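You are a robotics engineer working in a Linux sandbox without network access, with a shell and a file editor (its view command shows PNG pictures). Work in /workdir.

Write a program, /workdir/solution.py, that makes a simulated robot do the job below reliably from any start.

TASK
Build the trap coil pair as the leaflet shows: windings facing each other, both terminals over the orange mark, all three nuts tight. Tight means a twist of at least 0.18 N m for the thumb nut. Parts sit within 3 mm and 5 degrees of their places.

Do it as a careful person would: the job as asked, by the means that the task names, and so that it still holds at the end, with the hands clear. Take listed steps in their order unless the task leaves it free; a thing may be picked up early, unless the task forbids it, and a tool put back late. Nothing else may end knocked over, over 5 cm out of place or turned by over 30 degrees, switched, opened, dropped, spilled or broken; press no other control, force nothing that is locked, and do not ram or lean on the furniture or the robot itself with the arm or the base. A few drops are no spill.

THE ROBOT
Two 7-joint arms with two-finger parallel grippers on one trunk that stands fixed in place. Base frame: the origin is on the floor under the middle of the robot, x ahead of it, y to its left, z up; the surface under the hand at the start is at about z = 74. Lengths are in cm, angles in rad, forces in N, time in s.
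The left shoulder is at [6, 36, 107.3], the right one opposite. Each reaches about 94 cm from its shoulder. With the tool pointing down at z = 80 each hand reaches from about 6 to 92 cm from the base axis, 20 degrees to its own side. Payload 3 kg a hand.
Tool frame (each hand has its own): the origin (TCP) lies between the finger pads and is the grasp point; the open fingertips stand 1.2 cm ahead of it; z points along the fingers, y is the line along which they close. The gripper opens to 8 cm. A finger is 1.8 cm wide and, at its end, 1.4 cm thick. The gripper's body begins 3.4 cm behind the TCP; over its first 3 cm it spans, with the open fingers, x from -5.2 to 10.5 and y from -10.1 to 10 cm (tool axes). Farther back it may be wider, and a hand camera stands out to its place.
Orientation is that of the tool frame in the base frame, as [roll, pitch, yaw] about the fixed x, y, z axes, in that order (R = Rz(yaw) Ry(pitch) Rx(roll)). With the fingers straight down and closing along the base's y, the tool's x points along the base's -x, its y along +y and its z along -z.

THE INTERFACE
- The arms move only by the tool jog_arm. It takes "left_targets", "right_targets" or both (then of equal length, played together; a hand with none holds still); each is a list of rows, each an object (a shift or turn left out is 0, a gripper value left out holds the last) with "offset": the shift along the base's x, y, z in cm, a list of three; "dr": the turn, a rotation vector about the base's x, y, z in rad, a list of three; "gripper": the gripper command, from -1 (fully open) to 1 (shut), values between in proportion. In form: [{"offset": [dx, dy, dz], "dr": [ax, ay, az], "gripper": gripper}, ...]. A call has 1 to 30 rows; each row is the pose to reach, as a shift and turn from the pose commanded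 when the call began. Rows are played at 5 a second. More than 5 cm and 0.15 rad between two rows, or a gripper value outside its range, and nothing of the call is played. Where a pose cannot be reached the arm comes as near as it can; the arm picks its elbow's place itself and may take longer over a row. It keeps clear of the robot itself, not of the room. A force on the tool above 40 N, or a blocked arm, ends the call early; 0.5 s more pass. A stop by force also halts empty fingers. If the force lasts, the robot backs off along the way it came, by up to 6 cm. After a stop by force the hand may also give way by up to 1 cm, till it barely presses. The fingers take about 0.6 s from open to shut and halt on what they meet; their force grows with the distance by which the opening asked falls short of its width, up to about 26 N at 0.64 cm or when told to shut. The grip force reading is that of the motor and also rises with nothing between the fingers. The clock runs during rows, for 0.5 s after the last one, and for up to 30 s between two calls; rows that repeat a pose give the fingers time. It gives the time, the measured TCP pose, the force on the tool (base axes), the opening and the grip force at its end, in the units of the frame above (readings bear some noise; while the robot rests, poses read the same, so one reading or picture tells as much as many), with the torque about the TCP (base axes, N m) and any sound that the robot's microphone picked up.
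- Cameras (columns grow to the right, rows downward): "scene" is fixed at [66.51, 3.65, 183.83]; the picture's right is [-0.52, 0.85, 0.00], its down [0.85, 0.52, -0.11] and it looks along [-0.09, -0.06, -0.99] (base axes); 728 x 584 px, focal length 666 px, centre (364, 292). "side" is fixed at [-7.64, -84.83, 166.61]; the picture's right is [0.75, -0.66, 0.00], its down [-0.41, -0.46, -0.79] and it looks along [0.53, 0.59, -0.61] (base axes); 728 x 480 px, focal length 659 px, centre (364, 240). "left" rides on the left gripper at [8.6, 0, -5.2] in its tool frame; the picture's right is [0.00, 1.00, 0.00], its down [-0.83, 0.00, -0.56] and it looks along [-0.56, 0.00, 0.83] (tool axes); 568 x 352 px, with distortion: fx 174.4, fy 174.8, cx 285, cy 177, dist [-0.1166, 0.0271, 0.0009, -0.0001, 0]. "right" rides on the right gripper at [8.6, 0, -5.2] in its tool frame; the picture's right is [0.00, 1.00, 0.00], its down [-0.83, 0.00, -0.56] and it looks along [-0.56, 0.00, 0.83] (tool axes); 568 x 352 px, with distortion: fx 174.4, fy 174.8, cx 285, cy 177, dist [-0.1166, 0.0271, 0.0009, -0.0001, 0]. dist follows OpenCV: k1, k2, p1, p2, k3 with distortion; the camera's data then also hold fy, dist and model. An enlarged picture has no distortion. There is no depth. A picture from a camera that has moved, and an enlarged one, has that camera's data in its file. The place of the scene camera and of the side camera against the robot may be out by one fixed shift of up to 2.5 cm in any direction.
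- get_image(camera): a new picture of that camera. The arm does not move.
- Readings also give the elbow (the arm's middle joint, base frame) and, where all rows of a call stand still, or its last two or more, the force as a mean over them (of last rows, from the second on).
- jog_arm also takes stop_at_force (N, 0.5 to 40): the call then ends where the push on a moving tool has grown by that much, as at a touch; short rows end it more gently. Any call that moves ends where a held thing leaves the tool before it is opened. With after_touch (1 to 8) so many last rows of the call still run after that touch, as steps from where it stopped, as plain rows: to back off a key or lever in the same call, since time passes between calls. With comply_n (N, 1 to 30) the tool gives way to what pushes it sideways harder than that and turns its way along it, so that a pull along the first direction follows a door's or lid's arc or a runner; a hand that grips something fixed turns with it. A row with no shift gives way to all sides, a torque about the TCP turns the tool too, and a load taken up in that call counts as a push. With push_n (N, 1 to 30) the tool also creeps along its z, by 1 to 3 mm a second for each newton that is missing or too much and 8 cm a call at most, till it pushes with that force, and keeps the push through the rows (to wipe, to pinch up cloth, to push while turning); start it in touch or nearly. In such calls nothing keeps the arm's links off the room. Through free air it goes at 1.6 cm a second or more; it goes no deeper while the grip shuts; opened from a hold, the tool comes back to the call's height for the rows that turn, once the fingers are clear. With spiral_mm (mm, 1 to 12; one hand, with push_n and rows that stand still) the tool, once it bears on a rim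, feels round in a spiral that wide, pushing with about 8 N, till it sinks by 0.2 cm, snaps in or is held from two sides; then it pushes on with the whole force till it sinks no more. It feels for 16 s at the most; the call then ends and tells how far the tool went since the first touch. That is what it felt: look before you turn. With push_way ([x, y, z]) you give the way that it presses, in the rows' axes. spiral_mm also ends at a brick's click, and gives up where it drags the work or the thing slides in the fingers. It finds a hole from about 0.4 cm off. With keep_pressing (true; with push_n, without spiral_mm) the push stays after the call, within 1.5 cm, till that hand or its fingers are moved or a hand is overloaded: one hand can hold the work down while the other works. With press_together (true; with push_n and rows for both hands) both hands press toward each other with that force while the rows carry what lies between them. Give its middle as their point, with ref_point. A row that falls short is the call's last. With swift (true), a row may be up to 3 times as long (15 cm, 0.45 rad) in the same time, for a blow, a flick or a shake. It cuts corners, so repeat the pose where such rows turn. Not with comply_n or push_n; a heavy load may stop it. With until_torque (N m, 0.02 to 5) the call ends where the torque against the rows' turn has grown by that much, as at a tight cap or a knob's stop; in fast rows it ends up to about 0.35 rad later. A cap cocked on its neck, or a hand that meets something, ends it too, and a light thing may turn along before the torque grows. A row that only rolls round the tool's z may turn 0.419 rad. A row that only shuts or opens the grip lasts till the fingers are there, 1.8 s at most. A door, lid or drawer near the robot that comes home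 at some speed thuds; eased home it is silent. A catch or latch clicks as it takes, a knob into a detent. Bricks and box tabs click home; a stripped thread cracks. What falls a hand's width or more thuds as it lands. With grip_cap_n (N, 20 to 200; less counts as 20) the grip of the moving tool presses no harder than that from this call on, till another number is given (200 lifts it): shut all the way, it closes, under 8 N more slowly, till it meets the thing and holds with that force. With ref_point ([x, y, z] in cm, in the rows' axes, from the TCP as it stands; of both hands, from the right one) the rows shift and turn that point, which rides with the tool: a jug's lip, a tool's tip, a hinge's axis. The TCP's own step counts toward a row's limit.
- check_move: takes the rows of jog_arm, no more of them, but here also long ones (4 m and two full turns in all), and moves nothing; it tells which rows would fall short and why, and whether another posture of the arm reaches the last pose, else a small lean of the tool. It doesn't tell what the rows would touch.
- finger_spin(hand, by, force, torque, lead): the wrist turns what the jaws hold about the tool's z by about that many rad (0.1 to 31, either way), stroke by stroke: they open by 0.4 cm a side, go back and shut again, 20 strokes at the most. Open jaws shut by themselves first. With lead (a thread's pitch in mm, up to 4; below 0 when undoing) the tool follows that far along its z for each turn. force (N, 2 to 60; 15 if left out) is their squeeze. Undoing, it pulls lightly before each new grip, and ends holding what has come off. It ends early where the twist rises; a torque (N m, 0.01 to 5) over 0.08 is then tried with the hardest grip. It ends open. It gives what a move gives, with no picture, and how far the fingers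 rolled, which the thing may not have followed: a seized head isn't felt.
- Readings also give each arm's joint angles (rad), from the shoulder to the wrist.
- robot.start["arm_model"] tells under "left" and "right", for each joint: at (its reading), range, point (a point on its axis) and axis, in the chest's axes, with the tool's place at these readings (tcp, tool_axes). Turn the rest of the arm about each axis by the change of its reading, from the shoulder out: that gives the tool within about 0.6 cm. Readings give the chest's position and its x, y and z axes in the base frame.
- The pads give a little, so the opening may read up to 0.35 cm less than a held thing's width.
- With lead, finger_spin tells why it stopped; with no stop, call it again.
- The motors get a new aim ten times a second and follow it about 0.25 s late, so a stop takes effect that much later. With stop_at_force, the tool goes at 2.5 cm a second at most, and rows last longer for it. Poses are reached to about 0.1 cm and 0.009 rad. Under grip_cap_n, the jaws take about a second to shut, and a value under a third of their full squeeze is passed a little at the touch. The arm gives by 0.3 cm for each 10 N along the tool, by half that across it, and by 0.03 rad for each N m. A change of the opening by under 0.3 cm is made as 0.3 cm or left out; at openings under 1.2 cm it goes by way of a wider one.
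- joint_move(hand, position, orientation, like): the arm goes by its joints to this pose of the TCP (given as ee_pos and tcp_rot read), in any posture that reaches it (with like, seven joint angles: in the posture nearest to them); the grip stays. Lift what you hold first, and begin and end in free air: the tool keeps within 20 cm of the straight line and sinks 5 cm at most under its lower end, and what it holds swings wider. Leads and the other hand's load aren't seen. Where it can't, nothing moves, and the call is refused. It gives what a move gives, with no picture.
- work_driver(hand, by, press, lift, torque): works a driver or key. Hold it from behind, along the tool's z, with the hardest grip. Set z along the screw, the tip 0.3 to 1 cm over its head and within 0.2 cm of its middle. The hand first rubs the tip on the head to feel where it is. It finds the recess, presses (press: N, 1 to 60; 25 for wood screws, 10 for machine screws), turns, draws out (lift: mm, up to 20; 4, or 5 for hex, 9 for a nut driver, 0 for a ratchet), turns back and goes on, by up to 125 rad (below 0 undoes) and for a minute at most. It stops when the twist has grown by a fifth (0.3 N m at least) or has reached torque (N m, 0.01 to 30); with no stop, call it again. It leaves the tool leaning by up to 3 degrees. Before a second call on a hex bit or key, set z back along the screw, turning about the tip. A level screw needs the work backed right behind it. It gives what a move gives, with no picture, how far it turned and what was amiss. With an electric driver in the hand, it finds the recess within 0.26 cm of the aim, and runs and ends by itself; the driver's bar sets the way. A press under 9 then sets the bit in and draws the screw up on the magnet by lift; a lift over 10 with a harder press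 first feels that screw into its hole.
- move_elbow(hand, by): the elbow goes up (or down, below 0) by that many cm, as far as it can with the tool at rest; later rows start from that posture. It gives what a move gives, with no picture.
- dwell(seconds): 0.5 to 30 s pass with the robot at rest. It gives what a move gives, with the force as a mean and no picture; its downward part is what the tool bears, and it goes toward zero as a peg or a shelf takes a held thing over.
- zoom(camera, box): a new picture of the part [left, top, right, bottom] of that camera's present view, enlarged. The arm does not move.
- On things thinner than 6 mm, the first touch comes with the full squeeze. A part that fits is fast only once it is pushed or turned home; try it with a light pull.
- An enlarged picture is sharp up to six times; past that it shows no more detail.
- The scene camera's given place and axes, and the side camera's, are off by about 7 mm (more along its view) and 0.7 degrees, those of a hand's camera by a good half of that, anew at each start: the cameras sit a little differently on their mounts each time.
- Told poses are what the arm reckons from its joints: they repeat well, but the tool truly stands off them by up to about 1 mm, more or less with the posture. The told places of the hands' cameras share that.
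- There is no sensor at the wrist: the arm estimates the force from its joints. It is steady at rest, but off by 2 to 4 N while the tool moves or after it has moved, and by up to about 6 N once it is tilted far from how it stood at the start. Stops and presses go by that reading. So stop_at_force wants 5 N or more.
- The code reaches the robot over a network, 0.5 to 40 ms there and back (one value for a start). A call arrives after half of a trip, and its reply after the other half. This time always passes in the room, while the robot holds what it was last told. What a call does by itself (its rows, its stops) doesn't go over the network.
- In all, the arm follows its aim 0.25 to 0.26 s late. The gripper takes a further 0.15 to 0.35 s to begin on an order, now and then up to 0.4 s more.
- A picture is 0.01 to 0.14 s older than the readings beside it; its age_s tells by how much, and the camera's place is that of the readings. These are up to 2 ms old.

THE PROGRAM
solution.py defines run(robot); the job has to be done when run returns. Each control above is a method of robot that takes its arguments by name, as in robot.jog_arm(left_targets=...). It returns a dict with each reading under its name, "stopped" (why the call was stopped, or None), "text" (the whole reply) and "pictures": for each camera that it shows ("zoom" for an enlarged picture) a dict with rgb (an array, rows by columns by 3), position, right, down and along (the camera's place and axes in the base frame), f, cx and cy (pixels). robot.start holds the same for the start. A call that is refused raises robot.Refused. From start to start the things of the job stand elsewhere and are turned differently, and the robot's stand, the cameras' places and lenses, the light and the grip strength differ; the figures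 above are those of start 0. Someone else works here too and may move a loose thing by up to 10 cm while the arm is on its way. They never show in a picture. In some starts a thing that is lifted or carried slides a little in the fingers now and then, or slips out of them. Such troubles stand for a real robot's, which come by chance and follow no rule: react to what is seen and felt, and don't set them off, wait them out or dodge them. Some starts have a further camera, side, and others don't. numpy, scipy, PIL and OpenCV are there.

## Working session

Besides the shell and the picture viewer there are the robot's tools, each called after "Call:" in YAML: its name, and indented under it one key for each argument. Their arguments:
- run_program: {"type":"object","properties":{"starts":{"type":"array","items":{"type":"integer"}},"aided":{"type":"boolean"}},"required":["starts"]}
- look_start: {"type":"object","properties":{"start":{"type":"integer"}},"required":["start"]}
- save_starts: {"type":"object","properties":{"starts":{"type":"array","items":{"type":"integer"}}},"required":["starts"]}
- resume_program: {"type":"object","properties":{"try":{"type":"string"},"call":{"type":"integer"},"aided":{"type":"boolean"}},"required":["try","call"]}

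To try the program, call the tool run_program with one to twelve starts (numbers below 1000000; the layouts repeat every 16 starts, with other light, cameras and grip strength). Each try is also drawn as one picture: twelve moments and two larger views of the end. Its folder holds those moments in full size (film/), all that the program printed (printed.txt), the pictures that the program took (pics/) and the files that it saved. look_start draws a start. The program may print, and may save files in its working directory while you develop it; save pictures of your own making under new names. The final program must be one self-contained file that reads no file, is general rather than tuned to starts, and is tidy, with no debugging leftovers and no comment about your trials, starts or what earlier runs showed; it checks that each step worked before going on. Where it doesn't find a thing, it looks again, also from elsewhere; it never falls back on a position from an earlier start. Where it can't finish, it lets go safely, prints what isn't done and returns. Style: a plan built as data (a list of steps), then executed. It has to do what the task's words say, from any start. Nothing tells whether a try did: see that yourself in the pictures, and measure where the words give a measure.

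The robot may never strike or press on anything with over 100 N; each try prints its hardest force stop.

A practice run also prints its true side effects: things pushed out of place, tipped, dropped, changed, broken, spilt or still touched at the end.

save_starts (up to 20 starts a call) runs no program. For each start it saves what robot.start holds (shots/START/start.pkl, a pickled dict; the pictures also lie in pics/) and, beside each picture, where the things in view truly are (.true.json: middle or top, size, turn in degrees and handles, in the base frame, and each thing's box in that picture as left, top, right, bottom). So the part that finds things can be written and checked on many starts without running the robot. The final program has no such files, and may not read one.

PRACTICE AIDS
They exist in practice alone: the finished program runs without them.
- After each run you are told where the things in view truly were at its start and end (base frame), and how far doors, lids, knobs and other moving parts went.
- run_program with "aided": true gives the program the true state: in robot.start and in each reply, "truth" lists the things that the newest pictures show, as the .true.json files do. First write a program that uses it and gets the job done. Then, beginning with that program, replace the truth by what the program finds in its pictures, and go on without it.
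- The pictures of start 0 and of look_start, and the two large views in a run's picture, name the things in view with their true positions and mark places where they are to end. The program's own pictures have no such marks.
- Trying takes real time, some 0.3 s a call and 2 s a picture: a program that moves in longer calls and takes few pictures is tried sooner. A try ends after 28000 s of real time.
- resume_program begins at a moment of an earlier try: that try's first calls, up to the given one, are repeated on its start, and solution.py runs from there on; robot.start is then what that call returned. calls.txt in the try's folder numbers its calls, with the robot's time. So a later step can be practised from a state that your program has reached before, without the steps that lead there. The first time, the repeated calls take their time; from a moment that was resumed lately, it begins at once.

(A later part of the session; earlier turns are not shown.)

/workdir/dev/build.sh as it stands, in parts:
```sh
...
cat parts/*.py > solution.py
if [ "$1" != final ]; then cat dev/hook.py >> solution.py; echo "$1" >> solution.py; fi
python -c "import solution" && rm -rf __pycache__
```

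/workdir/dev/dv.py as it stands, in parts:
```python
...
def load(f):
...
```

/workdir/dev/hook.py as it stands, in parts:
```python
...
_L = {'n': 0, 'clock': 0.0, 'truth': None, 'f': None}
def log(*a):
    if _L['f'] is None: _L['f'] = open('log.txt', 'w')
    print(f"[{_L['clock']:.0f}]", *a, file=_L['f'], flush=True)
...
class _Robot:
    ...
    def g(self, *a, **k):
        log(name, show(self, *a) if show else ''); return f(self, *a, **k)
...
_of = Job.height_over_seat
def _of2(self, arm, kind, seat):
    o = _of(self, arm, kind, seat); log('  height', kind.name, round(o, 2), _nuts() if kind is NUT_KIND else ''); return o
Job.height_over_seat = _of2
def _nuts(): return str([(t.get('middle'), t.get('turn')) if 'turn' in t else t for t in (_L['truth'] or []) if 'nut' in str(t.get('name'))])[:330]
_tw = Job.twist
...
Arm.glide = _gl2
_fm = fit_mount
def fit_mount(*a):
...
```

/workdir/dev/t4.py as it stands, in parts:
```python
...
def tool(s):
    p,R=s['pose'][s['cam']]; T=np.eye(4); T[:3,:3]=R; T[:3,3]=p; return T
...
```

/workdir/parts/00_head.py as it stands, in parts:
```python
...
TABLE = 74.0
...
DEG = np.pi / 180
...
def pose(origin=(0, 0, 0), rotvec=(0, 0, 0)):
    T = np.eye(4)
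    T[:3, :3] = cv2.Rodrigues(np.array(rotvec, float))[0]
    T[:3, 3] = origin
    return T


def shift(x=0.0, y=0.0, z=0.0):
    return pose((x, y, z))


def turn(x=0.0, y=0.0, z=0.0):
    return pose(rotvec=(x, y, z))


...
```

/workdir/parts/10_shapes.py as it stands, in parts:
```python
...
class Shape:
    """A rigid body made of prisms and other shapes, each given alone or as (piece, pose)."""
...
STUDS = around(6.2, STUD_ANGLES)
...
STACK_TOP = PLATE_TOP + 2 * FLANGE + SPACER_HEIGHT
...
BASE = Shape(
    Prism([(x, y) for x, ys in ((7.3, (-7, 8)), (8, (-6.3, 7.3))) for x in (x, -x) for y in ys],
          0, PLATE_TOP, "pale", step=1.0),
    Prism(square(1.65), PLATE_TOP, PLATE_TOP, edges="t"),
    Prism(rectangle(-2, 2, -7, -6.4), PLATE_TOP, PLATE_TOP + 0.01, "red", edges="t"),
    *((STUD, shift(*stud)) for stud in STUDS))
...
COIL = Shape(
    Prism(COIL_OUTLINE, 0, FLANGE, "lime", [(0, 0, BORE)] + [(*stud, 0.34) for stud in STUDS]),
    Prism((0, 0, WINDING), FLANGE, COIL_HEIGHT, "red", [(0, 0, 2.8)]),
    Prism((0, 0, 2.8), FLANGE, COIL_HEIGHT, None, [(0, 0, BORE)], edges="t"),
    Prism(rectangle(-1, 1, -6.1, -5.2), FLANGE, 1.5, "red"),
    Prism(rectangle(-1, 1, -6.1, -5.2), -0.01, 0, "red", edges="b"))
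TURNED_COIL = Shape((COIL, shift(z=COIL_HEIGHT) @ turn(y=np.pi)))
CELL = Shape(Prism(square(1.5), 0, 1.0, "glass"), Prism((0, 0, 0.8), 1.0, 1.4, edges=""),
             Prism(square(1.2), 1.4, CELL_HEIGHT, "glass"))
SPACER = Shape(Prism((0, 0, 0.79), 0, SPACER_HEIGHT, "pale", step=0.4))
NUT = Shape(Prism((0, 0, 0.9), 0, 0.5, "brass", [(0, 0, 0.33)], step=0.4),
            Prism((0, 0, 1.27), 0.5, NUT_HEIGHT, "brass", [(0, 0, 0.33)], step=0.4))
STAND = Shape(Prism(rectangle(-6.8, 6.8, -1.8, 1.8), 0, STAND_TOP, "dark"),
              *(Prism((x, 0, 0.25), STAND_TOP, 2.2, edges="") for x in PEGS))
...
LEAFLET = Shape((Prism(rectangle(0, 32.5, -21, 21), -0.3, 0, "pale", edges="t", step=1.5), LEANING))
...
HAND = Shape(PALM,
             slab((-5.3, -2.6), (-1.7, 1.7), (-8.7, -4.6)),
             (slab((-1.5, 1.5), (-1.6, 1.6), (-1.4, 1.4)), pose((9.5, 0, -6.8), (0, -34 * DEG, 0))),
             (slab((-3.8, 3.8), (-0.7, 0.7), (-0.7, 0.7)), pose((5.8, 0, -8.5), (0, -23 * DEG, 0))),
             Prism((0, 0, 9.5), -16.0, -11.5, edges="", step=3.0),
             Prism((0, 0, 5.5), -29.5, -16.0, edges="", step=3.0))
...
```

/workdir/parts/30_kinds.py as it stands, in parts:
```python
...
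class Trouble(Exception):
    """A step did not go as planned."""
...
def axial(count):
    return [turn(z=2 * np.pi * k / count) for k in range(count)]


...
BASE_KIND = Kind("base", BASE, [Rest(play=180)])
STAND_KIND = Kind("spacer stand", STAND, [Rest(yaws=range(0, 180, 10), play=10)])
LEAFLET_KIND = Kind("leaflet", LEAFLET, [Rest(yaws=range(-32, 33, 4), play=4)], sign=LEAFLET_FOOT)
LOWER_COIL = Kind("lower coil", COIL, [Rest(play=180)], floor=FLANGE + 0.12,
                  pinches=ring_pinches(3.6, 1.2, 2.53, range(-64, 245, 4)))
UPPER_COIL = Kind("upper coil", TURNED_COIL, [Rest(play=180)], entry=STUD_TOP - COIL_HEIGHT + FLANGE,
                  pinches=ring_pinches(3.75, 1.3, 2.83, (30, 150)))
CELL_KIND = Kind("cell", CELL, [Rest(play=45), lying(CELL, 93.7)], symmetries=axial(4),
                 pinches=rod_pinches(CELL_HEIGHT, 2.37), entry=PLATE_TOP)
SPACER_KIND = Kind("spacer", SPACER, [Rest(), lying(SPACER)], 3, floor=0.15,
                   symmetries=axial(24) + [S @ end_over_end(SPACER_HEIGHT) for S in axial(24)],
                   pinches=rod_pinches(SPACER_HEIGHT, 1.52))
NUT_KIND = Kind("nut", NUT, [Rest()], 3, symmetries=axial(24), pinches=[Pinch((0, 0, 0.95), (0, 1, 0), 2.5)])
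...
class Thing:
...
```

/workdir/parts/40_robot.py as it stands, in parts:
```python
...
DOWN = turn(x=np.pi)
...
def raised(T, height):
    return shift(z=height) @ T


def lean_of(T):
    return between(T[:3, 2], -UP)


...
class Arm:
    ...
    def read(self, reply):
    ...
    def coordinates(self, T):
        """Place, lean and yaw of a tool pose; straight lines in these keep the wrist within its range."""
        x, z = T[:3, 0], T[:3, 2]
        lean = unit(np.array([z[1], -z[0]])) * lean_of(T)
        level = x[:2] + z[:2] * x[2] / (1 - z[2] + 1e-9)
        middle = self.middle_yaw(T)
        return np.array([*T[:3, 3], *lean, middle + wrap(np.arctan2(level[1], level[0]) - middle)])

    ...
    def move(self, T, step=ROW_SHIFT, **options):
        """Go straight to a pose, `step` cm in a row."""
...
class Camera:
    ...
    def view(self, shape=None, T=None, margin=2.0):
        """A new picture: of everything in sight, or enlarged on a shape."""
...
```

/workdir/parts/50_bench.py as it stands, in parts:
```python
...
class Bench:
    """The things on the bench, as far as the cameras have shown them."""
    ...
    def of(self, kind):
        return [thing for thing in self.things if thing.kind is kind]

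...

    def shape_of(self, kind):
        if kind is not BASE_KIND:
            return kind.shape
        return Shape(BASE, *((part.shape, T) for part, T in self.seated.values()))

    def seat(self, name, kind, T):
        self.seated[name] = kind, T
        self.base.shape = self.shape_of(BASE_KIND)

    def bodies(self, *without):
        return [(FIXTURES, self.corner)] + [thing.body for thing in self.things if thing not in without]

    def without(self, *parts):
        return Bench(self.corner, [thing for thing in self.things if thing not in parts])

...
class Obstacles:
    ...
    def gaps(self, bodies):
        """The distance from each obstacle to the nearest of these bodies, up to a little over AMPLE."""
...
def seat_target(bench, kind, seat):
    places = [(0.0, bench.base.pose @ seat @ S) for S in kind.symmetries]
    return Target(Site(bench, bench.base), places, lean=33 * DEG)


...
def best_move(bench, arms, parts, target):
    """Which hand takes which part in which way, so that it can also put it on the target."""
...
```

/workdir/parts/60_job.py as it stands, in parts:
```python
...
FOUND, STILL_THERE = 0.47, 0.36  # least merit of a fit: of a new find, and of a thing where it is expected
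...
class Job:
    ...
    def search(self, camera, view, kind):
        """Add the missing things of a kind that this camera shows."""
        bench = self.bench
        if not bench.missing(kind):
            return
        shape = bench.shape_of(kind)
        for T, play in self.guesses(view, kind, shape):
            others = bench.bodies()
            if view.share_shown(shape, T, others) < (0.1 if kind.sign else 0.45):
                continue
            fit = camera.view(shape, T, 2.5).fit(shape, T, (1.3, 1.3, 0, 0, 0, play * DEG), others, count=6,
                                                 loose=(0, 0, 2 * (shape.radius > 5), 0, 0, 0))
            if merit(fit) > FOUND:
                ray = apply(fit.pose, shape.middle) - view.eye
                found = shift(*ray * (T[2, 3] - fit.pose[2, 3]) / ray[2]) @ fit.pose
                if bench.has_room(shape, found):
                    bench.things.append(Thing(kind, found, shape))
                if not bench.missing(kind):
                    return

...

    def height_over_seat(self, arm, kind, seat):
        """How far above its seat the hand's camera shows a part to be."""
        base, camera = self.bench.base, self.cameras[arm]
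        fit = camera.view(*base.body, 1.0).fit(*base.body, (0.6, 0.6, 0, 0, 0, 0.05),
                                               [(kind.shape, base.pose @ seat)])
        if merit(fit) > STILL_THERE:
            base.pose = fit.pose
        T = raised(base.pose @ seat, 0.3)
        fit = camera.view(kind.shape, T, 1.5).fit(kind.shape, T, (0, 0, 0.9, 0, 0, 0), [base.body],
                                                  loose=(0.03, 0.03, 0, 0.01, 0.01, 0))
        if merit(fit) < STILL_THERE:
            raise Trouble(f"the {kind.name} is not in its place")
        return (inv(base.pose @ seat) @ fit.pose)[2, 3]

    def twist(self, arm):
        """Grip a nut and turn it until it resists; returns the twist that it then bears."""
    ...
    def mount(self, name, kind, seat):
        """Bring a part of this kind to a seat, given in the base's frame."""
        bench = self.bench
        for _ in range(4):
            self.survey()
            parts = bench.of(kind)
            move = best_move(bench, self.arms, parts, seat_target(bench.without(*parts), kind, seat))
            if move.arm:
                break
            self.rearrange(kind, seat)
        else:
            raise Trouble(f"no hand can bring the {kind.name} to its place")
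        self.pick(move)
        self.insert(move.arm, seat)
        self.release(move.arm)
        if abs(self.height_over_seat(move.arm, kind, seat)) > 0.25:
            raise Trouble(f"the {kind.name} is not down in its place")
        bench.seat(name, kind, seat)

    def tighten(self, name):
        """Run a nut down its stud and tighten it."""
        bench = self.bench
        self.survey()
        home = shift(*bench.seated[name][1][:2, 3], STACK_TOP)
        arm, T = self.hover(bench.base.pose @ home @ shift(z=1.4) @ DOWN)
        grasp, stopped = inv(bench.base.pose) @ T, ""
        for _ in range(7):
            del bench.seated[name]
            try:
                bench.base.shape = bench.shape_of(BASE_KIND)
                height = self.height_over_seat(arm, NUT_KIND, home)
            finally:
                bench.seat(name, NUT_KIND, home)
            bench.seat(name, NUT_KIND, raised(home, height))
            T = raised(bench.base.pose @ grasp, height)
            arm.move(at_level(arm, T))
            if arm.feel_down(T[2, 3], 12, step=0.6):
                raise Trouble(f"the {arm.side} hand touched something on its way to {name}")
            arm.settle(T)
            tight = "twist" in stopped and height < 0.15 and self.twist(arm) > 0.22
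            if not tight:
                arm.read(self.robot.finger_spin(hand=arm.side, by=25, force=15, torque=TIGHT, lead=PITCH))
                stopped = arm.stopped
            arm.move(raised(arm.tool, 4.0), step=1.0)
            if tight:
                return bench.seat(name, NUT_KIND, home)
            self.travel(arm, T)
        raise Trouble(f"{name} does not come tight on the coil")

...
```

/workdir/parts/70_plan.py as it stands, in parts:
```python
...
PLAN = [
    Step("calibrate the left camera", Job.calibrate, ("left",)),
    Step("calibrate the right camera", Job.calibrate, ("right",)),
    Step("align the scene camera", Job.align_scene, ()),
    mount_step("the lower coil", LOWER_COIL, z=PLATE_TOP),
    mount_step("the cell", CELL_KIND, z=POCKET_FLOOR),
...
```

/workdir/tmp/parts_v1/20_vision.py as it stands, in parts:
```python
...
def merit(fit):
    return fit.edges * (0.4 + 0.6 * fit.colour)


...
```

```bash
cd /workdir && python - <<'E'
p='parts/50_bench.py'; s=open(p).read()
s=s.replace('''    def shape_of(self, kind):
        if kind is not BASE_KIND:
            return kind.shape
        return Shape(BASE, *((part.shape, T) for part, T in self.seated.values()))

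    def seat(self, name, kind, T):
        self.seated[name] = kind, T
        self.base.shape = self.shape_of(BASE_KIND)
''','''    def assembly(self, but=None):
        """The shape of the base with the parts on it."""
        return Shape(BASE, *((kind.shape, T) for name, (kind, T) in self.seated.items() if name != but))

    def seat(self, name, kind, T):
        self.seated[name] = kind, T
        self.base.shape = self.assembly()
''')
open(p,'w').write(s)
p='parts/60_job.py'; s=open(p).read()
s=s.replace("shape = bench.shape_of(kind)","shape = bench.assembly() if kind is BASE_KIND else kind.shape")
s=s.replace('''    def height_over_seat(self, arm, kind, seat):
        """How far above its seat the hand's camera shows a part to be."""
        base, camera = self.bench.base, self.cameras[arm]
        fit = camera.view(*base.body, 1.0).fit(*base.body, (0.6, 0.6, 0, 0, 0, 0.05),
                                               [(kind.shape, base.pose @ seat)])
        if merit(fit) > STILL_THERE:
            base.pose = fit.pose
        T = raised(base.pose @ seat, 0.3)
        fit = camera.view(kind.shape, T, 1.5).fit(kind.shape, T, (0, 0, 0.9, 0, 0, 0), [base.body],
                                                  loose=(0.03, 0.03, 0, 0.01, 0.01, 0))
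        if merit(fit) < STILL_THERE:
            raise Trouble(f"the {kind.name} is not in its place")
''','''    def height_over_seat(self, arm, name, kind, seat):
        """How far above its seat the hand's camera shows a part to be."""
        base, camera, rest = self.bench.base, self.cameras[arm], self.bench.assembly(but=name)
        fit = camera.view(*base.body, 1.0).fit(rest, base.pose, (0.6, 0.6, 0, 0, 0, 0.05),
                                               [(kind.shape, base.pose @ seat)])
        if merit(fit) > STILL_THERE:
            base.pose = fit.pose
        T = raised(base.pose @ seat, 0.3)
        fit = camera.view(kind.shape, T, 1.5).fit(kind.shape, T, (0, 0, 0.9, 0, 0, 0), [(rest, base.pose)],
                                                  loose=(0.03, 0.03, 0, 0.01, 0.01, 0))
        if merit(fit) < STILL_THERE:
            raise Trouble(f"{name} is not in its place")
''')
s=s.replace('''        if abs(self.height_over_seat(move.arm, kind, seat)) > 0.25:
            raise Trouble(f"the {kind.name} is not down in its place")''','''        if abs(self.height_over_seat(move.arm, name, kind, seat)) > 0.25:
            raise Trouble(f"{name} is not down in its place")''')
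s=s.replace('''            del bench.seated[name]
            try:
                bench.base.shape = bench.shape_of(BASE_KIND)
                height = self.height_over_seat(arm, NUT_KIND, home)
            finally:
                bench.seat(name, NUT_KIND, home)
''','''            height = self.height_over_seat(arm, name, NUT_KIND, home)
''')
open(p,'w').write(s)
p='dev/hook.py'; s=open(p).read()
s=s.replace("def _of2(self, arm, kind, seat):\n    o = _of(self, arm, kind, seat)","def _of2(self, arm, name, kind, seat):\n    o = _of(self, arm, name, kind, seat)")
a=s.index("def _nuts()"); b=s.index("_tw = ")
s=s[:a]+"def _nuts(word='nut'): return ' '.join(f\"{t['centre']}y{t.get('yaw')}t{t.get('tilt')}\" for t in (_L['truth'] or []) if word in t['name'] and 'stand' not in t['name'] and 'centre' in t)\n"+s[b:]
s=s.replace('''_fm = fit_mount''','''_rd = Arm.read
def _rd2(self, reply):
    hold = self.hold
    try: _rd(self, reply)
    except Trouble:
        log('SLIP', hold.kind.name, 'tool', self.coordinates(self.tool), 'since grip %.1f' % (_L['clock'] - _L.get('t0', 0)), 'from', _L.get('p0'), [f.name for f in traceback.extract_stack()[::-1][2:7]])
        _L['job'].robot.dwell(seconds=1.5); _L['job'].cameras[self].view(); log('SLIP now', _nuts({'lower coil': 'trap', 'upper coil': 'trap'}.get(hold.kind.name, hold.kind.name)))
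        raise
    if self.hold is None: _L['t0'] = _L['clock']; _L['p0'] = self.tool[:3, 3]
Arm.read = _rd2
_fm = fit_mount''')
open(p,'w').write(s)
E
cat > dev/t9.py <<'E'
from dv import *
class R:
    Refused=Exception
    def __init__(s,k): s.start=pickle.load(open(f'/workdir/shots/{k}/start.pkl','rb'))
    def check_move(s,**k): return {'text':'every row is in reach'}
def true_bench(k):
    th={}
    for f in glob.glob(f'/workdir/shots/{k}/pics/*.true.json'):
        for t in json.load(open(f))['things']:
            if 'centre' in t: th[t['name'],tuple(t['centre'])]=t
    b=Bench(); 
    for t in th.values():
        n=t['name']; c=t['centre']; Y=turn(z=t.get('yaw',0)*DEG); P=shift(c[0],c[1],TABLE)
        if n=='coil base': b.things.append(Thing(BASE_KIND,P@Y@shift(0,-.5),BASE))
        if n=='trap coil':
            if t['tilt']>90: b.things.append(Thing(UPPER_COIL,P@Y@turn(z=np.pi)@shift(0,-.5),TURNED_COIL))
            else: b.things.append(Thing(LOWER_COIL,P@Y@shift(0,-.5),COIL))
        if n=='science cell': b.things.append(Thing(CELL_KIND,P@Y,CELL))
        if n=='coil spacer': b.things.append(Thing(SPACER_KIND,raised(P,.8),SPACER))
        if n=='spacer stand': b.things.append(Thing(STAND_KIND,P@Y,STAND))
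        if n=='thumb nut': b.things.append(Thing(NUT_KIND,P,NUT))
        if n=='coil leaflet': b.things.append(Thing(LEAFLET_KIND,P@Y@turn(z=np.pi/2)@shift(-9.6),LEAFLET))
        if n=='green plug' and (b.corner is None or c[1]-73.2<b.corner[1,3]): b.corner=shift(c[0]-23.1,c[1]-73.2,TABLE)
    return b
if __name__=='__main__':
  for k in map(int,sys.argv[1:]):
    b=true_bench(k)
    if b.corner is None or not b.of(BASE_KIND): print(k,'incomplete'); continue
    job=Job(R(k)); job.bench=b
    for a in job.arms: a.tool=a.home
    out=[]; t=time.time()
    for st in PLAN[3:12]:
        name,kind,seat=st.arguments; parts=b.of(kind)
        if parts:
            m=best_move(b,job.arms,parts,seat_target(b.without(*parts),kind,seat))
            out.append(f'{m.arm.side[0]}{m.cost:.1f}/{lean_of(m.grasp)/DEG:.0f}' if m.arm else 'NONE')
            if m.arm: b.things.remove(m.part)
        else: out.append('?')
        b.seat(name,kind,seat)
    site=Obstacles(b.bodies(b.base)); g=[]
    for s in STUDS:
        g.append(min(site.gaps([(HAND,b.base.pose@shift(*s,STACK_TOP+1.4)@S@DOWN)]).min() for S in axial(24)))
    print(k,out,np.round(g,1),len(b.of(LEAFLET_KIND)),f'{time.time()-t:.1f}s')
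E
ls shots | tr '\n' ' '; python dev/t9.py $(ls shots | sort -n) 2>&1 | cut -c1-200; dev/build.sh ""
```

```text
0 1 10 11 12 13 14 15 16 17 18 2 20 21 22 23 24 25 26 27 29 3 30 31 4 5 6 7 8 9 0 ['l3.5/10', 'l0.9/10', 'l0.2/0', 'l0.2/0', 'l0.6/10', 'r0.5/0', 'r0.2/0', 'r0.7/10', 'r2.5/20'] [2. 2. 2.] 1 7.4s
1 ['r5.7/10', 'r1.4/10', 'l2.8/20', 'l0.8/0', 'l3.3/20', 'r0.5/0', 'r0.7/0', 'l0.4/0', 'NONE'] [2. 2. 2.] 0 5.3s
2 ['l3.4/10', 'r0.8/10', 'l0.2/0', 'l0.3/0', 'r0.5/0', 'r0.5/0', 'r0.2/0', 'r0.2/0', 'r0.4/0'] [2. 2. 2.] 1 9.3s
3 ['l3.5/10', 'r1.1/0', 'l0.2/0', 'l0.3/0', 'l0.4/0', 'r0.4/0', 'r0.2/0', 'r0.4/0', 'r0.6/10'] [2. 2. 2.] 0 7.5s
4 ['l3.5/10', 'r1.1/0', 'l0.2/0', 'r0.6/0', 'l0.7/0', 'r0.5/0', 'r0.2/0', 'r0.2/0', 'r0.4/0'] [2. 2. 2.] 1 8.8s
5 ['l4.3/10', 'r1.1/0', 'l0.6/0', 'l1.6/10', 'l1.8/10', 'r0.5/0', 'r0.2/0', 'r0.2/0', 'r0.7/0'] [2. 2. 2.] 0 6.0s
6 ['l3.8/10', 'r0.8/10', 'l0.5/0', 'l0.2/0', 'l0.7/0', 'r0.5/0', 'r0.2/0', 'r0.4/0', 'r1.2/10'] [2. 2. 2.] 0 8.4s
7 ['l3.7/10', 'r0.7/10', 'l0.6/0', 'l0.4/0', 'l0.7/10', 'r0.5/0', 'r0.2/0', 'r0.2/0', 'r0.9/0'] [2. 2. 2.] 0 7.3s
8 ['l3.5/10', 'l1.0/10', 'l0.7/10', 'l0.7/0', 'l1.0/10', 'r0.5/0', 'r0.6/0', 'r0.9/10', 'r1.3/10'] [2. 2. 2.] 0 5.6s
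9 ['l3.5/10', 'l0.9/10', 'l0.2/0', 'l0.2/0', 'l0.2/0', 'r0.4/0', 'r0.2/0', 'r0.2/0', 'r0.2/0'] [2. 2. 2.] 0 6.1s
10 ['l4.0/10', 'r0.8/10', 'l0.2/0', 'l0.2/0', 'l0.9/10', 'r0.5/0', 'r0.2/0', 'r0.2/0', 'r0.3/0'] [2. 2. 2.] 1 8.2s
11 ['l5.2/10', 'l0.6/10', 'l0.4/0', 'l0.5/0', 'l0.7/10', 'r0.5/0', 'l0.3/0', 'r0.2/0', 'r0.9/10'] [2. 2. 2.] 0 6.0s
12 ['l3.7/10', 'l0.8/10', 'l0.2/0', 'l0.2/0', 'l0.2/0', 'r0.5/0', 'l0.2/0', 'l0.3/0', 'r0.7/10'] [2. 2. 2.] 1 6.5s
13 ['l3.8/10', 'l0.7/10', 'l0.4/0', 'l1.0/10', 'l1.1/10', 'r0.7/0', 'r0.3/0', 'r1.0/10', 'r2.5/20'] [2. 2. 2.] 0 6.4s
14 ['l3.6/10', 'r1.1/0', 'l0.6/0', 'r0.9/0', 'r1.3/10', 'r0.5/0', 'r0.2/0', 'r0.2/0', 'r0.9/0'] [2. 2. 2.] 0 7.2s
15 ['l3.6/10', 'l0.6/10', 'l0.2/0', 'l0.5/0', 'l1.3/10', 'r0.4/0', 'l0.2/0', 'r0.2/0', 'r0.2/0'] [2. 2. 2.] 0 7.6s
16 ['l3.5/10', 'l0.9/10', 'l0.2/0', 'l0.2/0', 'l0.6/10', 'r0.5/0', 'r0.2/0', 'r0.7/10', 'r2.3/20'] [2. 2. 2.] 1 6.9s
17 ['r5.7/10', 'r1.4/10', 'l2.8/20', 'l0.8/0', 'l3.3/20', 'r0.5/0', 'r0.7/0', 'l0.4/0', 'NONE'] [2. 2. 2.] 0 5.0s
18 ['l3.4/10', 'r0.8/10', 'l0.2/0', 'l0.3/0', 'r0.5/0', 'r0.5/0', 'r0.2/0', 'l0.2/0', 'r0.2/0'] [2. 2. 2.] 0 7.8s
20 ['l3.5/10', 'r1.1/0', 'l0.2/0', 'r0.6/0', 'l0.7/0', 'r0.5/0', 'r0.2/0', 'r0.2/0', 'r0.4/0'] [2. 2. 2.] 0 7.9s
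21 ['l4.3/10', 'r1.1/0', 'l0.6/0', 'l1.6/10', 'l1.8/10', 'r0.5/0', 'r0.2/0', 'r0.2/0', 'r0.7/0'] [2. 2. 2.] 0 5.7s
22 ['l3.8/10', 'r0.8/10', 'l0.5/0', 'l0.2/0', 'l0.7/0', 'r0.5/0', 'r0.2/0', 'r0.4/0', 'r1.2/10'] [2. 2. 2.] 1 8.6s
23 ['l3.7/10', 'r0.7/10', 'l0.6/0', 'l0.4/0', 'l0.7/10', 'r0.5/0', 'r0.2/0', 'r0.2/0', 'r0.9/0'] [2. 2. 2.] 0 6.9s
24 ['l3.5/10', 'l1.0/10', 'l0.7/10', 'l0.7/0', 'l1.0/10', 'r0.5/0', 'r0.6/0', 'r0.9/10', 'r1.3/10'] [2. 2. 2.] 0 5.5s
25 ['l3.5/10', 'l0.9/10', 'l0.2/0', 'l0.2/0', 'l0.2/0', 'r0.4/0', 'r0.2/0', 'r0.2/0', 'r0.2/0'] [2. 2. 2.] 1 6.4s
26 ['l4.0/10', 'r0.8/10', 'l0.2/0', 'l0.2/0', 'l0.8/10', 'r0.5/0', 'r0.2/0', 'r0.2/0', 'r0.3/0'] [2. 2. 2.] 1 8.4s
27 ['l5.2/10', 'l0.6/10', 'l0.4/0', 'l0.5/0', 'l0.7/10', 'r0.5/0', 'l0.3/0', 'r0.2/0', 'r0.9/10'] [2. 2. 2.] 0 5.8s
29 ['l3.8/10', 'l0.7/10', 'l0.4/0', 'l1.0/10', 'l1.1/10', 'r0.7/0', 'r0.3/0', 'r1.0/10', 'r2.5/20'] [2. 2. 2.] 0 6.3s
30 ['l3.6/10', 'r1.1/0', 'l0.6/0', 'r0.9/0', 'r1.3/10', 'r0.5/0', 'r0.2/0', 'r0.2/0', 'r0.9/0'] [2. 2. 2.] 0 6.4s
31 ['l3.6/10', 'l0.6/10', 'l0.2/0', 'l0.5/0', 'l1.3/10', 'r0.4/0', 'l0.2/0', 'r0.2/0', 'r0.2/0'] [2. 2. 2.] 1 5.9s
```

Call:
run_program:
  starts: [0,1,2,7,11,13]
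  aided: true

```text
start 0: the program ran to its end; ended at 3132 s after 840 calls; force stops 0; side effects: none; picture: runs/013_start0/film.png
truly, at the start (base frame, cm): coil base middle [56.6, -2.9, 79.2], turned -101.0 degrees; trap coil middle [52.1, 23.1, 74.9], turned 139.0 degrees; science cell middle [43.4, 0.1, 76.8], turned 53.0 degrees; trap coil middle [52.4, -22.1, 74.9], turned 85.0 degrees; coil spacer middle [67.6, 24.4, 77.9], turned -90.0 degrees; coil spacer middle [67.6, 19.6, 77.9], turned -90.0 degrees; coil spacer middle [67.5, 14.8, 77.9], turned -90.0 degrees; thumb nut middle [65.1, -29.2, 74.7], turned 28.0 degrees; thumb nut middle [81.3, -30.1, 74.7], turned -62.0 degrees; thumb nut middle [68.9, -10.4, 74.7], turned 52.0 degrees; spacer stand middle [67.6, 19.6, 75.1], turned -90.0 degrees; green plug middle [58.1, 35.2, 74.6], turned -90.0 degrees; green plug middle [58.1, 41.8, 74.6], turned -90.0 degrees; green patch lead middle [47.1, 38.5, 74.3]; coil leaflet middle [84.0, -3.6, 87.3], turned -96.0 degrees; red plug middle [58.1, 49.2, 74.6], turned -90.0 degrees
truly, at the end (base frame, cm): coil base middle [58.0, -3.9, 79.2], turned -108.0 degrees; trap coil middle [58.1, -3.9, 76.4], turned -108.0 degrees; science cell middle [57.5, -3.7, 77.7], turned 72.0 degrees; trap coil middle [58.1, -3.9, 81.8], turned 72.0 degrees; coil spacer middle [63.5, -5.6, 79.1], turned -132.0 degrees; coil spacer middle [53.0, -7.9, 79.1], turned -135.0 degrees; coil spacer middle [56.2, 2.3, 79.1], turned -107.0 degrees; thumb nut middle [63.5, -5.6, 83.4], turned -10.0 degrees; thumb nut middle [53.0, -7.9, 84.0], turned -32.0 degrees; thumb nut middle [56.2, 2.3, 84.0], turned 145.0 degrees; red patch lead middle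 [47.1, 52.5, 74.3]; green patch lead middle [47.1, 38.5, 74.3]; red plug middle [58.1, 49.2, 74.6], turned -90.0 degrees; red plug middle [58.1, 55.8, 74.6], turned -90.0 degrees; green plug middle [58.1, 41.8, 74.6], turned -90.0 degrees; green plug middle [58.1, 35.2, 74.6], turned -90.0 degrees
put on the upper coil: the upper coil does not sit right in the right hand
put on nut 3: the nut slipped out of the right hand
tighten nut 1: nut 1 does not come tight on the coil
tighten nut 1: nut 1 does not come tight on the coil
tighten nut 1: nut 1 does not come tight on the coil
tighten nut 1: nut 1 does not come tight on the coil
tighten nut 1: nut 1 does not come tight on the coil
Not done: tighten nut 1; tighten nut 2; tighten nut 3; take the hands away

start 1: the program ran to its end; ended at 562 s after 1236 calls; force stops 0; side effects: none; picture: runs/013_start1/film.png
truly, at the start (base frame, cm): coil base middle [72.1, -8.3, 79.2], turned -79.0 degrees; trap coil middle [65.1, 17.2, 74.9], turned -102.0 degrees; science cell middle [80.5, -25.0, 76.8], turned 114.0 degrees; trap coil middle [61.7, -28.7, 74.9], turned 80.0 degrees; coil spacer middle [80.8, 16.4, 77.9], turned -64.0 degrees; coil spacer middle [83.0, 12.1, 77.9], turned -64.0 degrees; coil spacer middle [85.1, 7.8, 77.9], turned -64.0 degrees; thumb nut middle [86.0, -10.1, 74.7], turned -113.0 degrees; thumb nut middle [72.0, 5.7, 74.7], turned 37.0 degrees; thumb nut middle [55.6, -9.9, 74.7], turned 24.0 degrees; green patch lead middle [62.1, 33.5, 74.3]; green plug middle [73.1, 30.2, 74.6], turned -90.0 degrees
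truly, at the end (base frame, cm): coil base middle [72.1, -8.3, 79.2], turned -79.0 degrees; trap coil middle [72.1, -8.3, 76.4], turned -78.0 degrees; science cell middle [71.6, -8.4, 77.7], turned 102.0 degrees; trap coil middle [72.1, -8.3, 81.8], turned 102.0 degrees; coil spacer middle [77.7, -7.2, 79.1], turned -150.0 degrees; coil spacer middle [67.5, -3.7, 79.1], turned -104.0 degrees; coil spacer middle [69.6, -14.2, 79.1], turned -86.0 degrees; thumb nut middle [86.0, -10.1, 74.7], turned -113.0 degrees; thumb nut middle [67.5, -3.7, 84.0], turned 64.0 degrees; thumb nut middle [77.7, -7.1, 84.0], turned 23.0 degrees; red patch lead middle [62.1, 47.5, 74.3]; green patch lead middle [62.1, 33.5, 74.3]; red plug middle [73.1, 50.8, 74.6], turned -90.0 degrees; red plug middle [73.1, 44.2, 74.6], turned -90.0 degrees
put on spacer 1: the spacer does not go down
put on nut 3: neither hand can take the nut
put on nut 3: neither hand can take the nut
put on nut 3: neither hand can take the nut
put on nut 3: neither hand can take the nut
put on nut 3: neither hand can take the nut
Not done: put on nut 3; tighten nut 1; tighten nut 2; tighten nut 3; take the hands away

start 2: the program ran to its end; ended at 636 s after 589 calls; force stops 0; side effects: none; picture: runs/013_start2/film.png
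truly, at the start (base frame, cm): coil base middle [55.1, -4.8, 79.2], turned -94.0 degrees; trap coil middle [54.0, 18.3, 74.9], turned -45.0 degrees; science cell middle [38.7, -8.8, 76.8], turned -121.0 degrees; trap coil middle [53.2, -27.0, 74.9], turned 84.0 degrees; coil spacer middle [72.6, 9.9, 77.9], turned -90.0 degrees; coil spacer middle [72.6, 5.1, 77.9], turned -90.0 degrees; coil spacer middle [72.6, 0.3, 77.9], turned -90.0 degrees; thumb nut middle [67.0, -15.9, 74.7], turned -175.0 degrees; thumb nut middle [66.4, 4.8, 74.7], turned -159.0 degrees; thumb nut middle [68.7, -21.2, 74.7], turned 18.0 degrees; green plug middle [58.1, 30.2, 74.6], turned -90.0 degrees; green plug middle [58.1, 36.8, 74.6], turned -90.0 degrees; green patch lead middle [47.1, 33.5, 74.3]; coil leaflet middle [89.7, -13.3, 87.3], turned -98.0 degrees; red plug middle [58.1, 44.2, 74.6], turned -90.0 degrees; spacer stand middle [72.6, 5.1, 75.1], turned -90.0 degrees
truly, at the end (base frame, cm): coil base middle [55.1, -4.8, 79.2], turned -94.0 degrees; trap coil middle [55.1, -4.8, 76.4], turned -94.0 degrees; science cell middle [54.5, -4.8, 77.7], turned 176.0 degrees; trap coil middle [55.1, -4.8, 81.8], turned 86.0 degrees; coil spacer middle [60.8, -5.2, 79.1], turned -94.0 degrees; coil spacer middle [51.8, 0.8, 79.1], turned -94.0 degrees; coil spacer middle [51.2, -10.0, 79.1], turned -94.0 degrees; thumb nut middle [67.0, -15.9, 74.7], turned -175.0 degrees; thumb nut middle [66.4, 4.8, 74.7], turned -159.0 degrees; thumb nut middle [60.8, -5.2, 83.4], turned 161.0 degrees; red patch lead middle [47.1, 47.5, 74.3]; red plug middle [58.1, 50.8, 74.6], turned -90.0 degrees; red plug middle [58.1, 44.2, 74.6], turned -90.0 degrees; green patch lead middle [47.1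, 33.5, 74.3]; green plug middle [58.1, 36.8, 74.6], turned -90.0 degrees; green plug middle [58.1, 30.2, 74.6], turned -90.0 degrees
put on the cell: the cell touched something above its place
put on nut 1: the nut slipped out of the right hand
put on nut 1: nut 1 is not in its place
put on nut 1: cannot find: nut
put on nut 1: cannot find: nut
put on nut 1: cannot find: nut
Not done: put on nut 1; put on nut 2; put on nut 3; tighten nut 1; tighten nut 2; tighten nut 3; take the hands away

start 7: the program ran to its end; ended at 386 s after 399 calls; force stops 0; side effects: none; picture: runs/013_start7/film.png
truly, at the start (base frame, cm): coil base middle [65.1, -3.6, 79.2], turned -104.0 degrees; trap coil middle [58.9, 18.5, 74.9], turned 122.0 degrees; science cell middle [47.3, 3.0, 76.8], turned 35.0 degrees; trap coil middle [62.2, -23.2, 74.9], turned 82.0 degrees; coil spacer middle [74.0, 22.6, 77.9], turned -71.0 degrees; coil spacer middle [75.5, 18.0, 77.9], turned -71.0 degrees; coil spacer middle [77.1, 13.5, 77.9], turned -71.0 degrees; thumb nut middle [45.6, -10.4, 74.7], turned -145.0 degrees; thumb nut middle [74.2, -20.9, 74.7], turned -147.0 degrees; thumb nut middle [78.8, -10.4, 74.7], turned 87.0 degrees; green plug middle [63.1, 35.2, 74.6], turned -90.0 degrees; spacer stand middle [75.5, 18.0, 75.1], turned -71.0 degrees; green plug middle [63.1, 41.8, 74.6], turned -90.0 degrees; green patch lead middle [52.1, 38.5, 74.3]; red plug middle [63.1, 49.2, 74.6], turned -90.0 degrees
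truly, at the end (base frame, cm): coil base middle [65.1, -3.6, 79.2], turned -104.0 degrees; trap coil middle [65.2, -3.6, 76.4], turned -104.0 degrees; science cell middle [64.6, -3.4, 77.7], turned 76.0 degrees; trap coil middle [62.2, -23.2, 74.9], turned 82.0 degrees; coil spacer middle [63.0, 16.0, 77.1], turned -14.0 degrees; coil spacer middle [75.5, 18.0, 77.9], turned -71.0 degrees; coil spacer middle [77.1, 13.5, 77.9], turned -71.0 degrees; thumb nut middle [45.6, -10.4, 74.7], turned -145.0 degrees; thumb nut middle [74.2, -20.9, 74.7], turned -147.0 degrees; thumb nut middle [78.8, -10.4, 74.7], turned 87.0 degrees; red patch lead middle [52.1, 52.5, 74.3]; green patch lead middle [52.1, 38.5, 74.3]; red plug middle [63.1, 49.2, 74.6], turned -90.0 degrees; red plug middle [63.1, 55.8, 74.6], turned -90.0 degrees; green plug middle [63.1, 41.8, 74.6], turned -90.0 degrees; green plug middle [63.1, 35.2, 74.6], turned -90.0 degrees
put on spacer 1: the spacer cannot be put in its place as it is held
put on spacer 1: the spacer cannot be put in its place as it is held
put on spacer 1: the spacer cannot be put in its place as it is held
put on spacer 1: the spacer cannot be put in its place as it is held
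put on spacer 1: the spacer cannot be put in its place as it is held
Not done: put on spacer 1; put on spacer 2; put on spacer 3; put on the upper coil; put on nut 1; put on nut 2; put on nut 3; tighten nut 1; tighten nut 2; tighten nut 3; take the hands away

start 11: the program ran to its end; ended at 673 s after 1081 calls; force stops 1, the hardest at 40 N; side effects: none; picture: runs/013_start11/film.png
truly, at the start (base frame, cm): coil base middle [53.0, 5.6, 79.2], turned 5.0 degrees; trap coil middle [60.9, 23.7, 74.9], turned -170.0 degrees; science cell middle [71.0, 2.6, 76.8], turned -119.0 degrees; trap coil middle [66.0, -21.4, 74.9], turned 72.0 degrees; coil spacer middle [81.3, 18.9, 77.9], turned -121.0 degrees; coil spacer middle [78.8, 14.7, 77.9], turned -121.0 degrees; coil spacer middle [76.3, 10.6, 77.9], turned -121.0 degrees; thumb nut middle [66.1, -4.6, 74.7], turned -167.0 degrees; thumb nut middle [80.4, -12.2, 74.7], turned -105.0 degrees; thumb nut middle [53.5, -15.6, 74.7], turned -159.0 degrees; green patch lead middle [52.1, 38.5, 74.3]; green plug middle [63.1, 35.2, 74.6], turned -90.0 degrees; green plug middle [63.1, 41.8, 74.6], turned -90.0 degrees
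truly, at the end (base frame, cm): coil base middle [52.9, 5.6, 79.2], turned 6.0 degrees; trap coil middle [52.9, 5.6, 76.4], turned 5.0 degrees; science cell middle [53.0, 5.1, 77.7], turned -174.0 degrees; trap coil middle [53.0, 5.7, 81.8], turned -174.0 degrees; coil spacer middle [58.7, 2.6, 79.1], turned 170.0 degrees; coil spacer middle [48.0, 1.6, 79.1], turned -126.0 degrees; coil spacer middle [52.3, 11.3, 79.1], turned -113.0 degrees; thumb nut middle [52.4, 11.3, 83.7], turned -120.0 degrees; thumb nut middle [58.6, 2.6, 84.0], turned -39.0 degrees; thumb nut middle [47.9, 1.5, 84.0], turned -137.0 degrees; green plug middle [63.1, 35.2, 74.6], turned -90.0 degrees; spacer stand middle [78.8, 14.7, 75.1], turned -121.0 degrees; green patch lead middle [52.1, 38.5, 74.3]; green plug middle [63.1, 41.8, 74.6], turned -90.0 degrees; red plug middle [63.1, 49.2, 74.6], turned -90.0 degrees; red patch lead middle [52.1, 52.5, 74.3]
put on the lower coil: the left hand touched something on its way to the lower coil
tighten nut 1: the left arm did not reach its pose
tighten nut 1: the left arm did not reach its pose
tighten nut 1: the left arm did not reach its pose
tighten nut 1: the left arm did not reach its pose
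tighten nut 1: the left arm did not reach its pose
taking the hands away: the left arm did not reach its pose
Not done: tighten nut 1; tighten nut 2; tighten nut 3; take the hands away

start 13: the program ran to its end; ended at 683 s after 555 calls; force stops 0; side effects: none; picture: runs/013_start13/film.png
truly, at the start (base frame, cm): coil base middle [58.7, -5.6, 79.2], turned 88.0 degrees; trap coil middle [66.3, 21.9, 74.9], turned -168.0 degrees; science cell middle [54.9, 8.8, 76.8], turned -38.0 degrees; trap coil middle [65.0, -22.0, 74.9], turned 85.0 degrees; coil spacer middle [78.9, 18.5, 77.9], turned -76.0 degrees; coil spacer middle [80.0, 13.8, 77.9], turned -76.0 degrees; coil spacer middle [81.2, 9.1, 77.9], turned -76.0 degrees; thumb nut middle [78.7, -28.0, 74.7], turned 119.0 degrees; thumb nut middle [76.7, -2.5, 74.7], turned -7.0 degrees; thumb nut middle [70.6, -6.5, 74.7], turned 165.0 degrees; green patch lead middle [57.1, 38.5, 74.3]; green plug middle [68.1, 35.2, 74.6], turned -90.0 degrees; green plug middle [68.1, 41.8, 74.6], turned -90.0 degrees; red patch lead middle [57.1, 52.5, 74.3]
truly, at the end (base frame, cm): coil base middle [58.7, -5.6, 79.2], turned 88.0 degrees; trap coil middle [58.7, -5.6, 76.4], turned 88.0 degrees; science cell middle [59.2, -5.6, 77.7], turned -2.0 degrees; trap coil middle [58.7, -5.6, 81.8], turned -92.0 degrees; coil spacer middle [53.0, -5.4, 79.1], turned -107.0 degrees; coil spacer middle [62.1, -11.1, 79.1], turned -118.0 degrees; coil spacer middle [62.4, -0.3, 79.1], turned -116.0 degrees; thumb nut middle [53.0, -5.4, 83.7], turned 123.0 degrees; thumb nut middle [62.2, -11.1, 84.0], turned 14.0 degrees; thumb nut middle [62.5, -0.3, 84.0], turned 89.0 degrees;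 red patch lead middle [57.1, 52.5, 74.3]; spacer stand middle [80.0, 13.8, 75.1], turned -76.0 degrees; green patch lead middle [57.1, 38.5, 74.3]; red plug middle [68.1, 49.2, 74.6], turned -90.0 degrees; red plug middle [68.1, 55.8, 74.6], turned -90.0 degrees; green plug middle [68.1, 41.8, 74.6], turned -90.0 degrees
put on the upper coil: the upper coil cannot be put in its place as it is held
put on nut 2: the nut slipped out of the right hand
put on nut 2: the nut slipped out of the right hand
tighten nut 1: the right arm did not reach its pose
tighten nut 1: row 2 steps farther than a row can; nothing moved
tighten nut 1: row 2 steps farther than a row can; nothing moved
tighten nut 1: row 2 steps farther than a row can; nothing moved
tighten nut 1: row 2 steps farther than a row can; nothing moved
taking the hands away: row 2 steps farther than a row can; nothing moved
Not done: tighten nut 1; tighten nut 2; tighten nut 3; take the hands away
```

```bash
cd /workdir
echo "--- 0"; awk '/== tighten nut 1/{f=1} f' runs/013_start0/log.txt | grep -v " fit \|veto\|stop_at_force': 12\| [lr] 2  " | cut -c1-250 | head -34
```

```text
--- 0
[538] == tighten nut 1
[549]   height nut 0.62 [62.2, -4.1, 84.0]y33.0t0 [52.0, -7.5, 84.0]y-26.0t0 [54.1, 3.0, 84.0]y151.0t0
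[621]    r 0 {'hand': 'right', 'by': 25, 'force': 15, 'torque': 0.3, 'lead': 1.0} [62.13, -4.02, 84.44] [-3.14, -0.009, 1.364] F [-0.6, 0.7, 0.6] Tz -0.05 op 3.89  ['fingers rolled: 18.85', 'strokes: 7']
[630]   height nut 0.29 [62.2, -4.1, 83.7]y33.0t0 [52.0, -7.5, 84.0]y-26.0t0 [54.1, 3.0, 84.0]y151.0t0
[699]    r 0 {'hand': 'right', 'by': 25, 'force': 15, 'torque': 0.3, 'lead': 1.0} [62.12, -4.05, 84.1] [3.134, 0.007, 1.364] F [0.3, 0.5, -0.3] Tz -0.02 op 3.89  ['fingers rolled: 18.85', 'strokes: 7']
[708]   height nut -0.02 [62.2, -4.1, 83.4]y33.0t0 [52.0, -7.5, 84.0]y-26.0t0 [54.1, 3.0, 84.0]y151.0t0
[780]    r 0 {'hand': 'right', 'by': 25, 'force': 15, 'torque': 0.3, 'lead': 1.0} [62.28, -4.28, 84.15] [3.141, -0.005, 2.109] F [-0.1, 0.9, -0.4] Tz 0.1 op 3.89  ['fingers rolled: 11.764', 'strokes: 8']
[787]   height nut -0.01 [62.2, -4.2, 83.4]y14.0t0 [52.0, -7.5, 84.0]y-27.0t0 [54.2, 3.0, 84.0]y151.0t0
[850]    r 0 {'hand': 'right', 'by': 25, 'force': 15, 'torque': 0.3, 'lead': 1.0} [62.19, -4.17, 83.99] [3.142, -0.004, 2.622] F [-0.5, -0.1, 0.1] Tz -0.07 op 3.98 the twist at the wrist rose to the torque asked for ['fingers rolled: 8.186', 'strokes
[856]   height nut -0.02 [62.3, -4.3, 83.4]y15.0t0 [52.0, -7.5, 84.0]y-27.0t0 [54.3, 3.0, 84.0]y151.0t0
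[868]    r 24 {'until_torque': 0.3} [62.26, -4.19, 84.08] [-3.141, 0.0, -2.142] F [1.5, -0.4, -0.6] Tz 0.09 op 2.48 stopped in row 14 (right hand): the torque grew by the amount asked; the co 
[869]   twist -0.06 [62.3, -4.3, 83.4]y14.0t0 [52.0, -7.5, 84.0]y-27.0t0 [54.3, 2.9, 84.0]y151.0t0
[923]    r 0 {'hand': 'right', 'by': 25, 'force': 15, 'torque': 0.3, 'lead': 1.0} [62.29, -4.25, 84.03] [-3.142, 0.002, 3.07] F [0.0, 0.6, -0.8] Tz 0.01 op 3.89 the twist at the wrist rose to the torque asked for ['fingers rolled: 10.42', 'strokes: 6
[928]   height nut -0.0 [62.3, -4.3, 83.4]y13.0t0 [52.1, -7.6, 84.0]y-27.0t0 [54.4, 2.9, 84.0]y150.0t0
[941]    r 24 {'until_torque': 0.3} [62.31, -4.25, 84.15] [-3.142, 0.0, -2.136] F [1.2, 0.3, 1.5] Tz 0.01 op 2.46 stopped in row 14 (right hand): the torque grew by the amount asked; the co 
[942]   twist -0.01 [62.3, -4.3, 83.4]y12.0t0 [52.1, -7.6, 84.0]y-27.0t0 [54.4, 2.9, 84.0]y150.0t0
[971]    r 0 {'hand': 'right', 'by': 25, 'force': 15, 'torque': 0.3, 'lead': 1.0} [62.33, -4.26, 84.15] [-3.142, 0.0, -2.195] F [0.8, 0.8, 0.1] Tz 0.13 op 3.86 the twist at the wrist rose to the torque asked for ['fingers rolled: 3.176', 'strokes: 4'
[975]   height nut -0.01 [62.3, -4.3, 83.4]y11.0t0 [52.1, -7.6, 84.0]y-27.0t0 [54.4, 2.9, 84.0]y150.0t0
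[992]    r 24 {'until_torque': 0.3} [62.35, -4.28, 84.12] [3.141, 0.002, -2.504] F [3.3, -1.6, -0.2] Tz 0.05 op 2.53  
[993]   twist -0.07 [62.3, -4.4, 83.4]y10.0t0 [52.1, -7.6, 84.0]y-27.0t0 [54.4, 2.9, 84.0]y150.0t0
[1060]    r 0 {'hand': 'right', 'by': 25, 'force': 15, 'torque': 0.3, 'lead': 1.0} [62.39, -4.4, 84.14] [-3.14, -0.012, 1.342] F [-0.2, 0.7, 0.6] Tz -0.03 op 4.03  ['fingers rolled: 18.151', 'strokes: 7']
[1069] TROUBLE Trouble('nut 1 does not come tight on the coil') tighten < act
[1069] == making safe
[1069] == tighten nut 1
[1079]   height nut -0.02 [62.4, -4.4, 83.4]y9.0t0 [52.2, -7.6, 84.0]y-27.0t0 [54.5, 2.9, 84.0]y150.0t0
[1114]    r 0 {'hand': 'right', 'by': 25, 'force': 15, 'torque': 0.3, 'lead': 1.0} [62.4, -4.36, 84.2] [3.141, 0.004, 2.995] F [-0.5, 1.0, 0.0] Tz 0.07 op 3.98 the twist at the wrist rose to the torque asked for ['fingers rolled: 4.538', 'strokes: 4'
[1120]   height nut -0.01 [62.4, -4.4, 83.4]y9.0t0 [52.2, -7.6, 84.0]y-28.0t0 [54.6, 2.9, 84.0]y150.0t0
[1136]    r 24 {'until_torque': 0.3} [62.44, -4.38, 84.06] [-3.141, -0.003, -2.513] F [4.0, -3.0, -1.0] Tz 0.05 op 2.53  
[1138]   twist -0.11 [62.5, -4.5, 83.4]y8.0t0 [52.2, -7.6, 84.0]y-28.0t0 [54.6, 2.9, 84.0]y150.0t0
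[1166]    r 0 {'hand': 'right', 'by': 25, 'force': 15, 'torque': 0.3, 'lead': 1.0} [62.45, -4.38, 84.05] [-3.141, 0.0, -2.777] F [0.3, 0.4, 0.4] Tz -0.11 op 3.98 the twist at the wrist rose to the torque asked for ['fingers rolled: 3.351', 'strokes: 
[1171]   height nut -0.02 [62.5, -4.5, 83.4]y8.0t0 [52.2, -7.6, 84.0]y-28.0t0 [54.6, 2.9, 84.0]y150.0t0
[1189]    r 24 {'until_torque': 0.3} [62.5, -4.39, 84.08] [-3.14, 0.007, -2.518] F [2.8, -3.9, 1.4] Tz 0.14 op 2.53  
[1191]   twist 0.0 [62.5, -4.5, 83.4]y7.0t0 [52.2, -7.6, 84.0]y-28.0t0 [54.6, 2.9, 84.0]y150.0t0
[1261]    r 0 {'hand': 'right', 'by': 25, 'force': 15, 'torque': 0.3, 'lead': 1.0} [62.49, -4.47, 84.14] [-3.141, 0.0, -0.659] F [1.3, 1.7, -0.4] Tz 0.02 op 3.98  ['fingers rolled: 11.746', 'strokes: 8']
```

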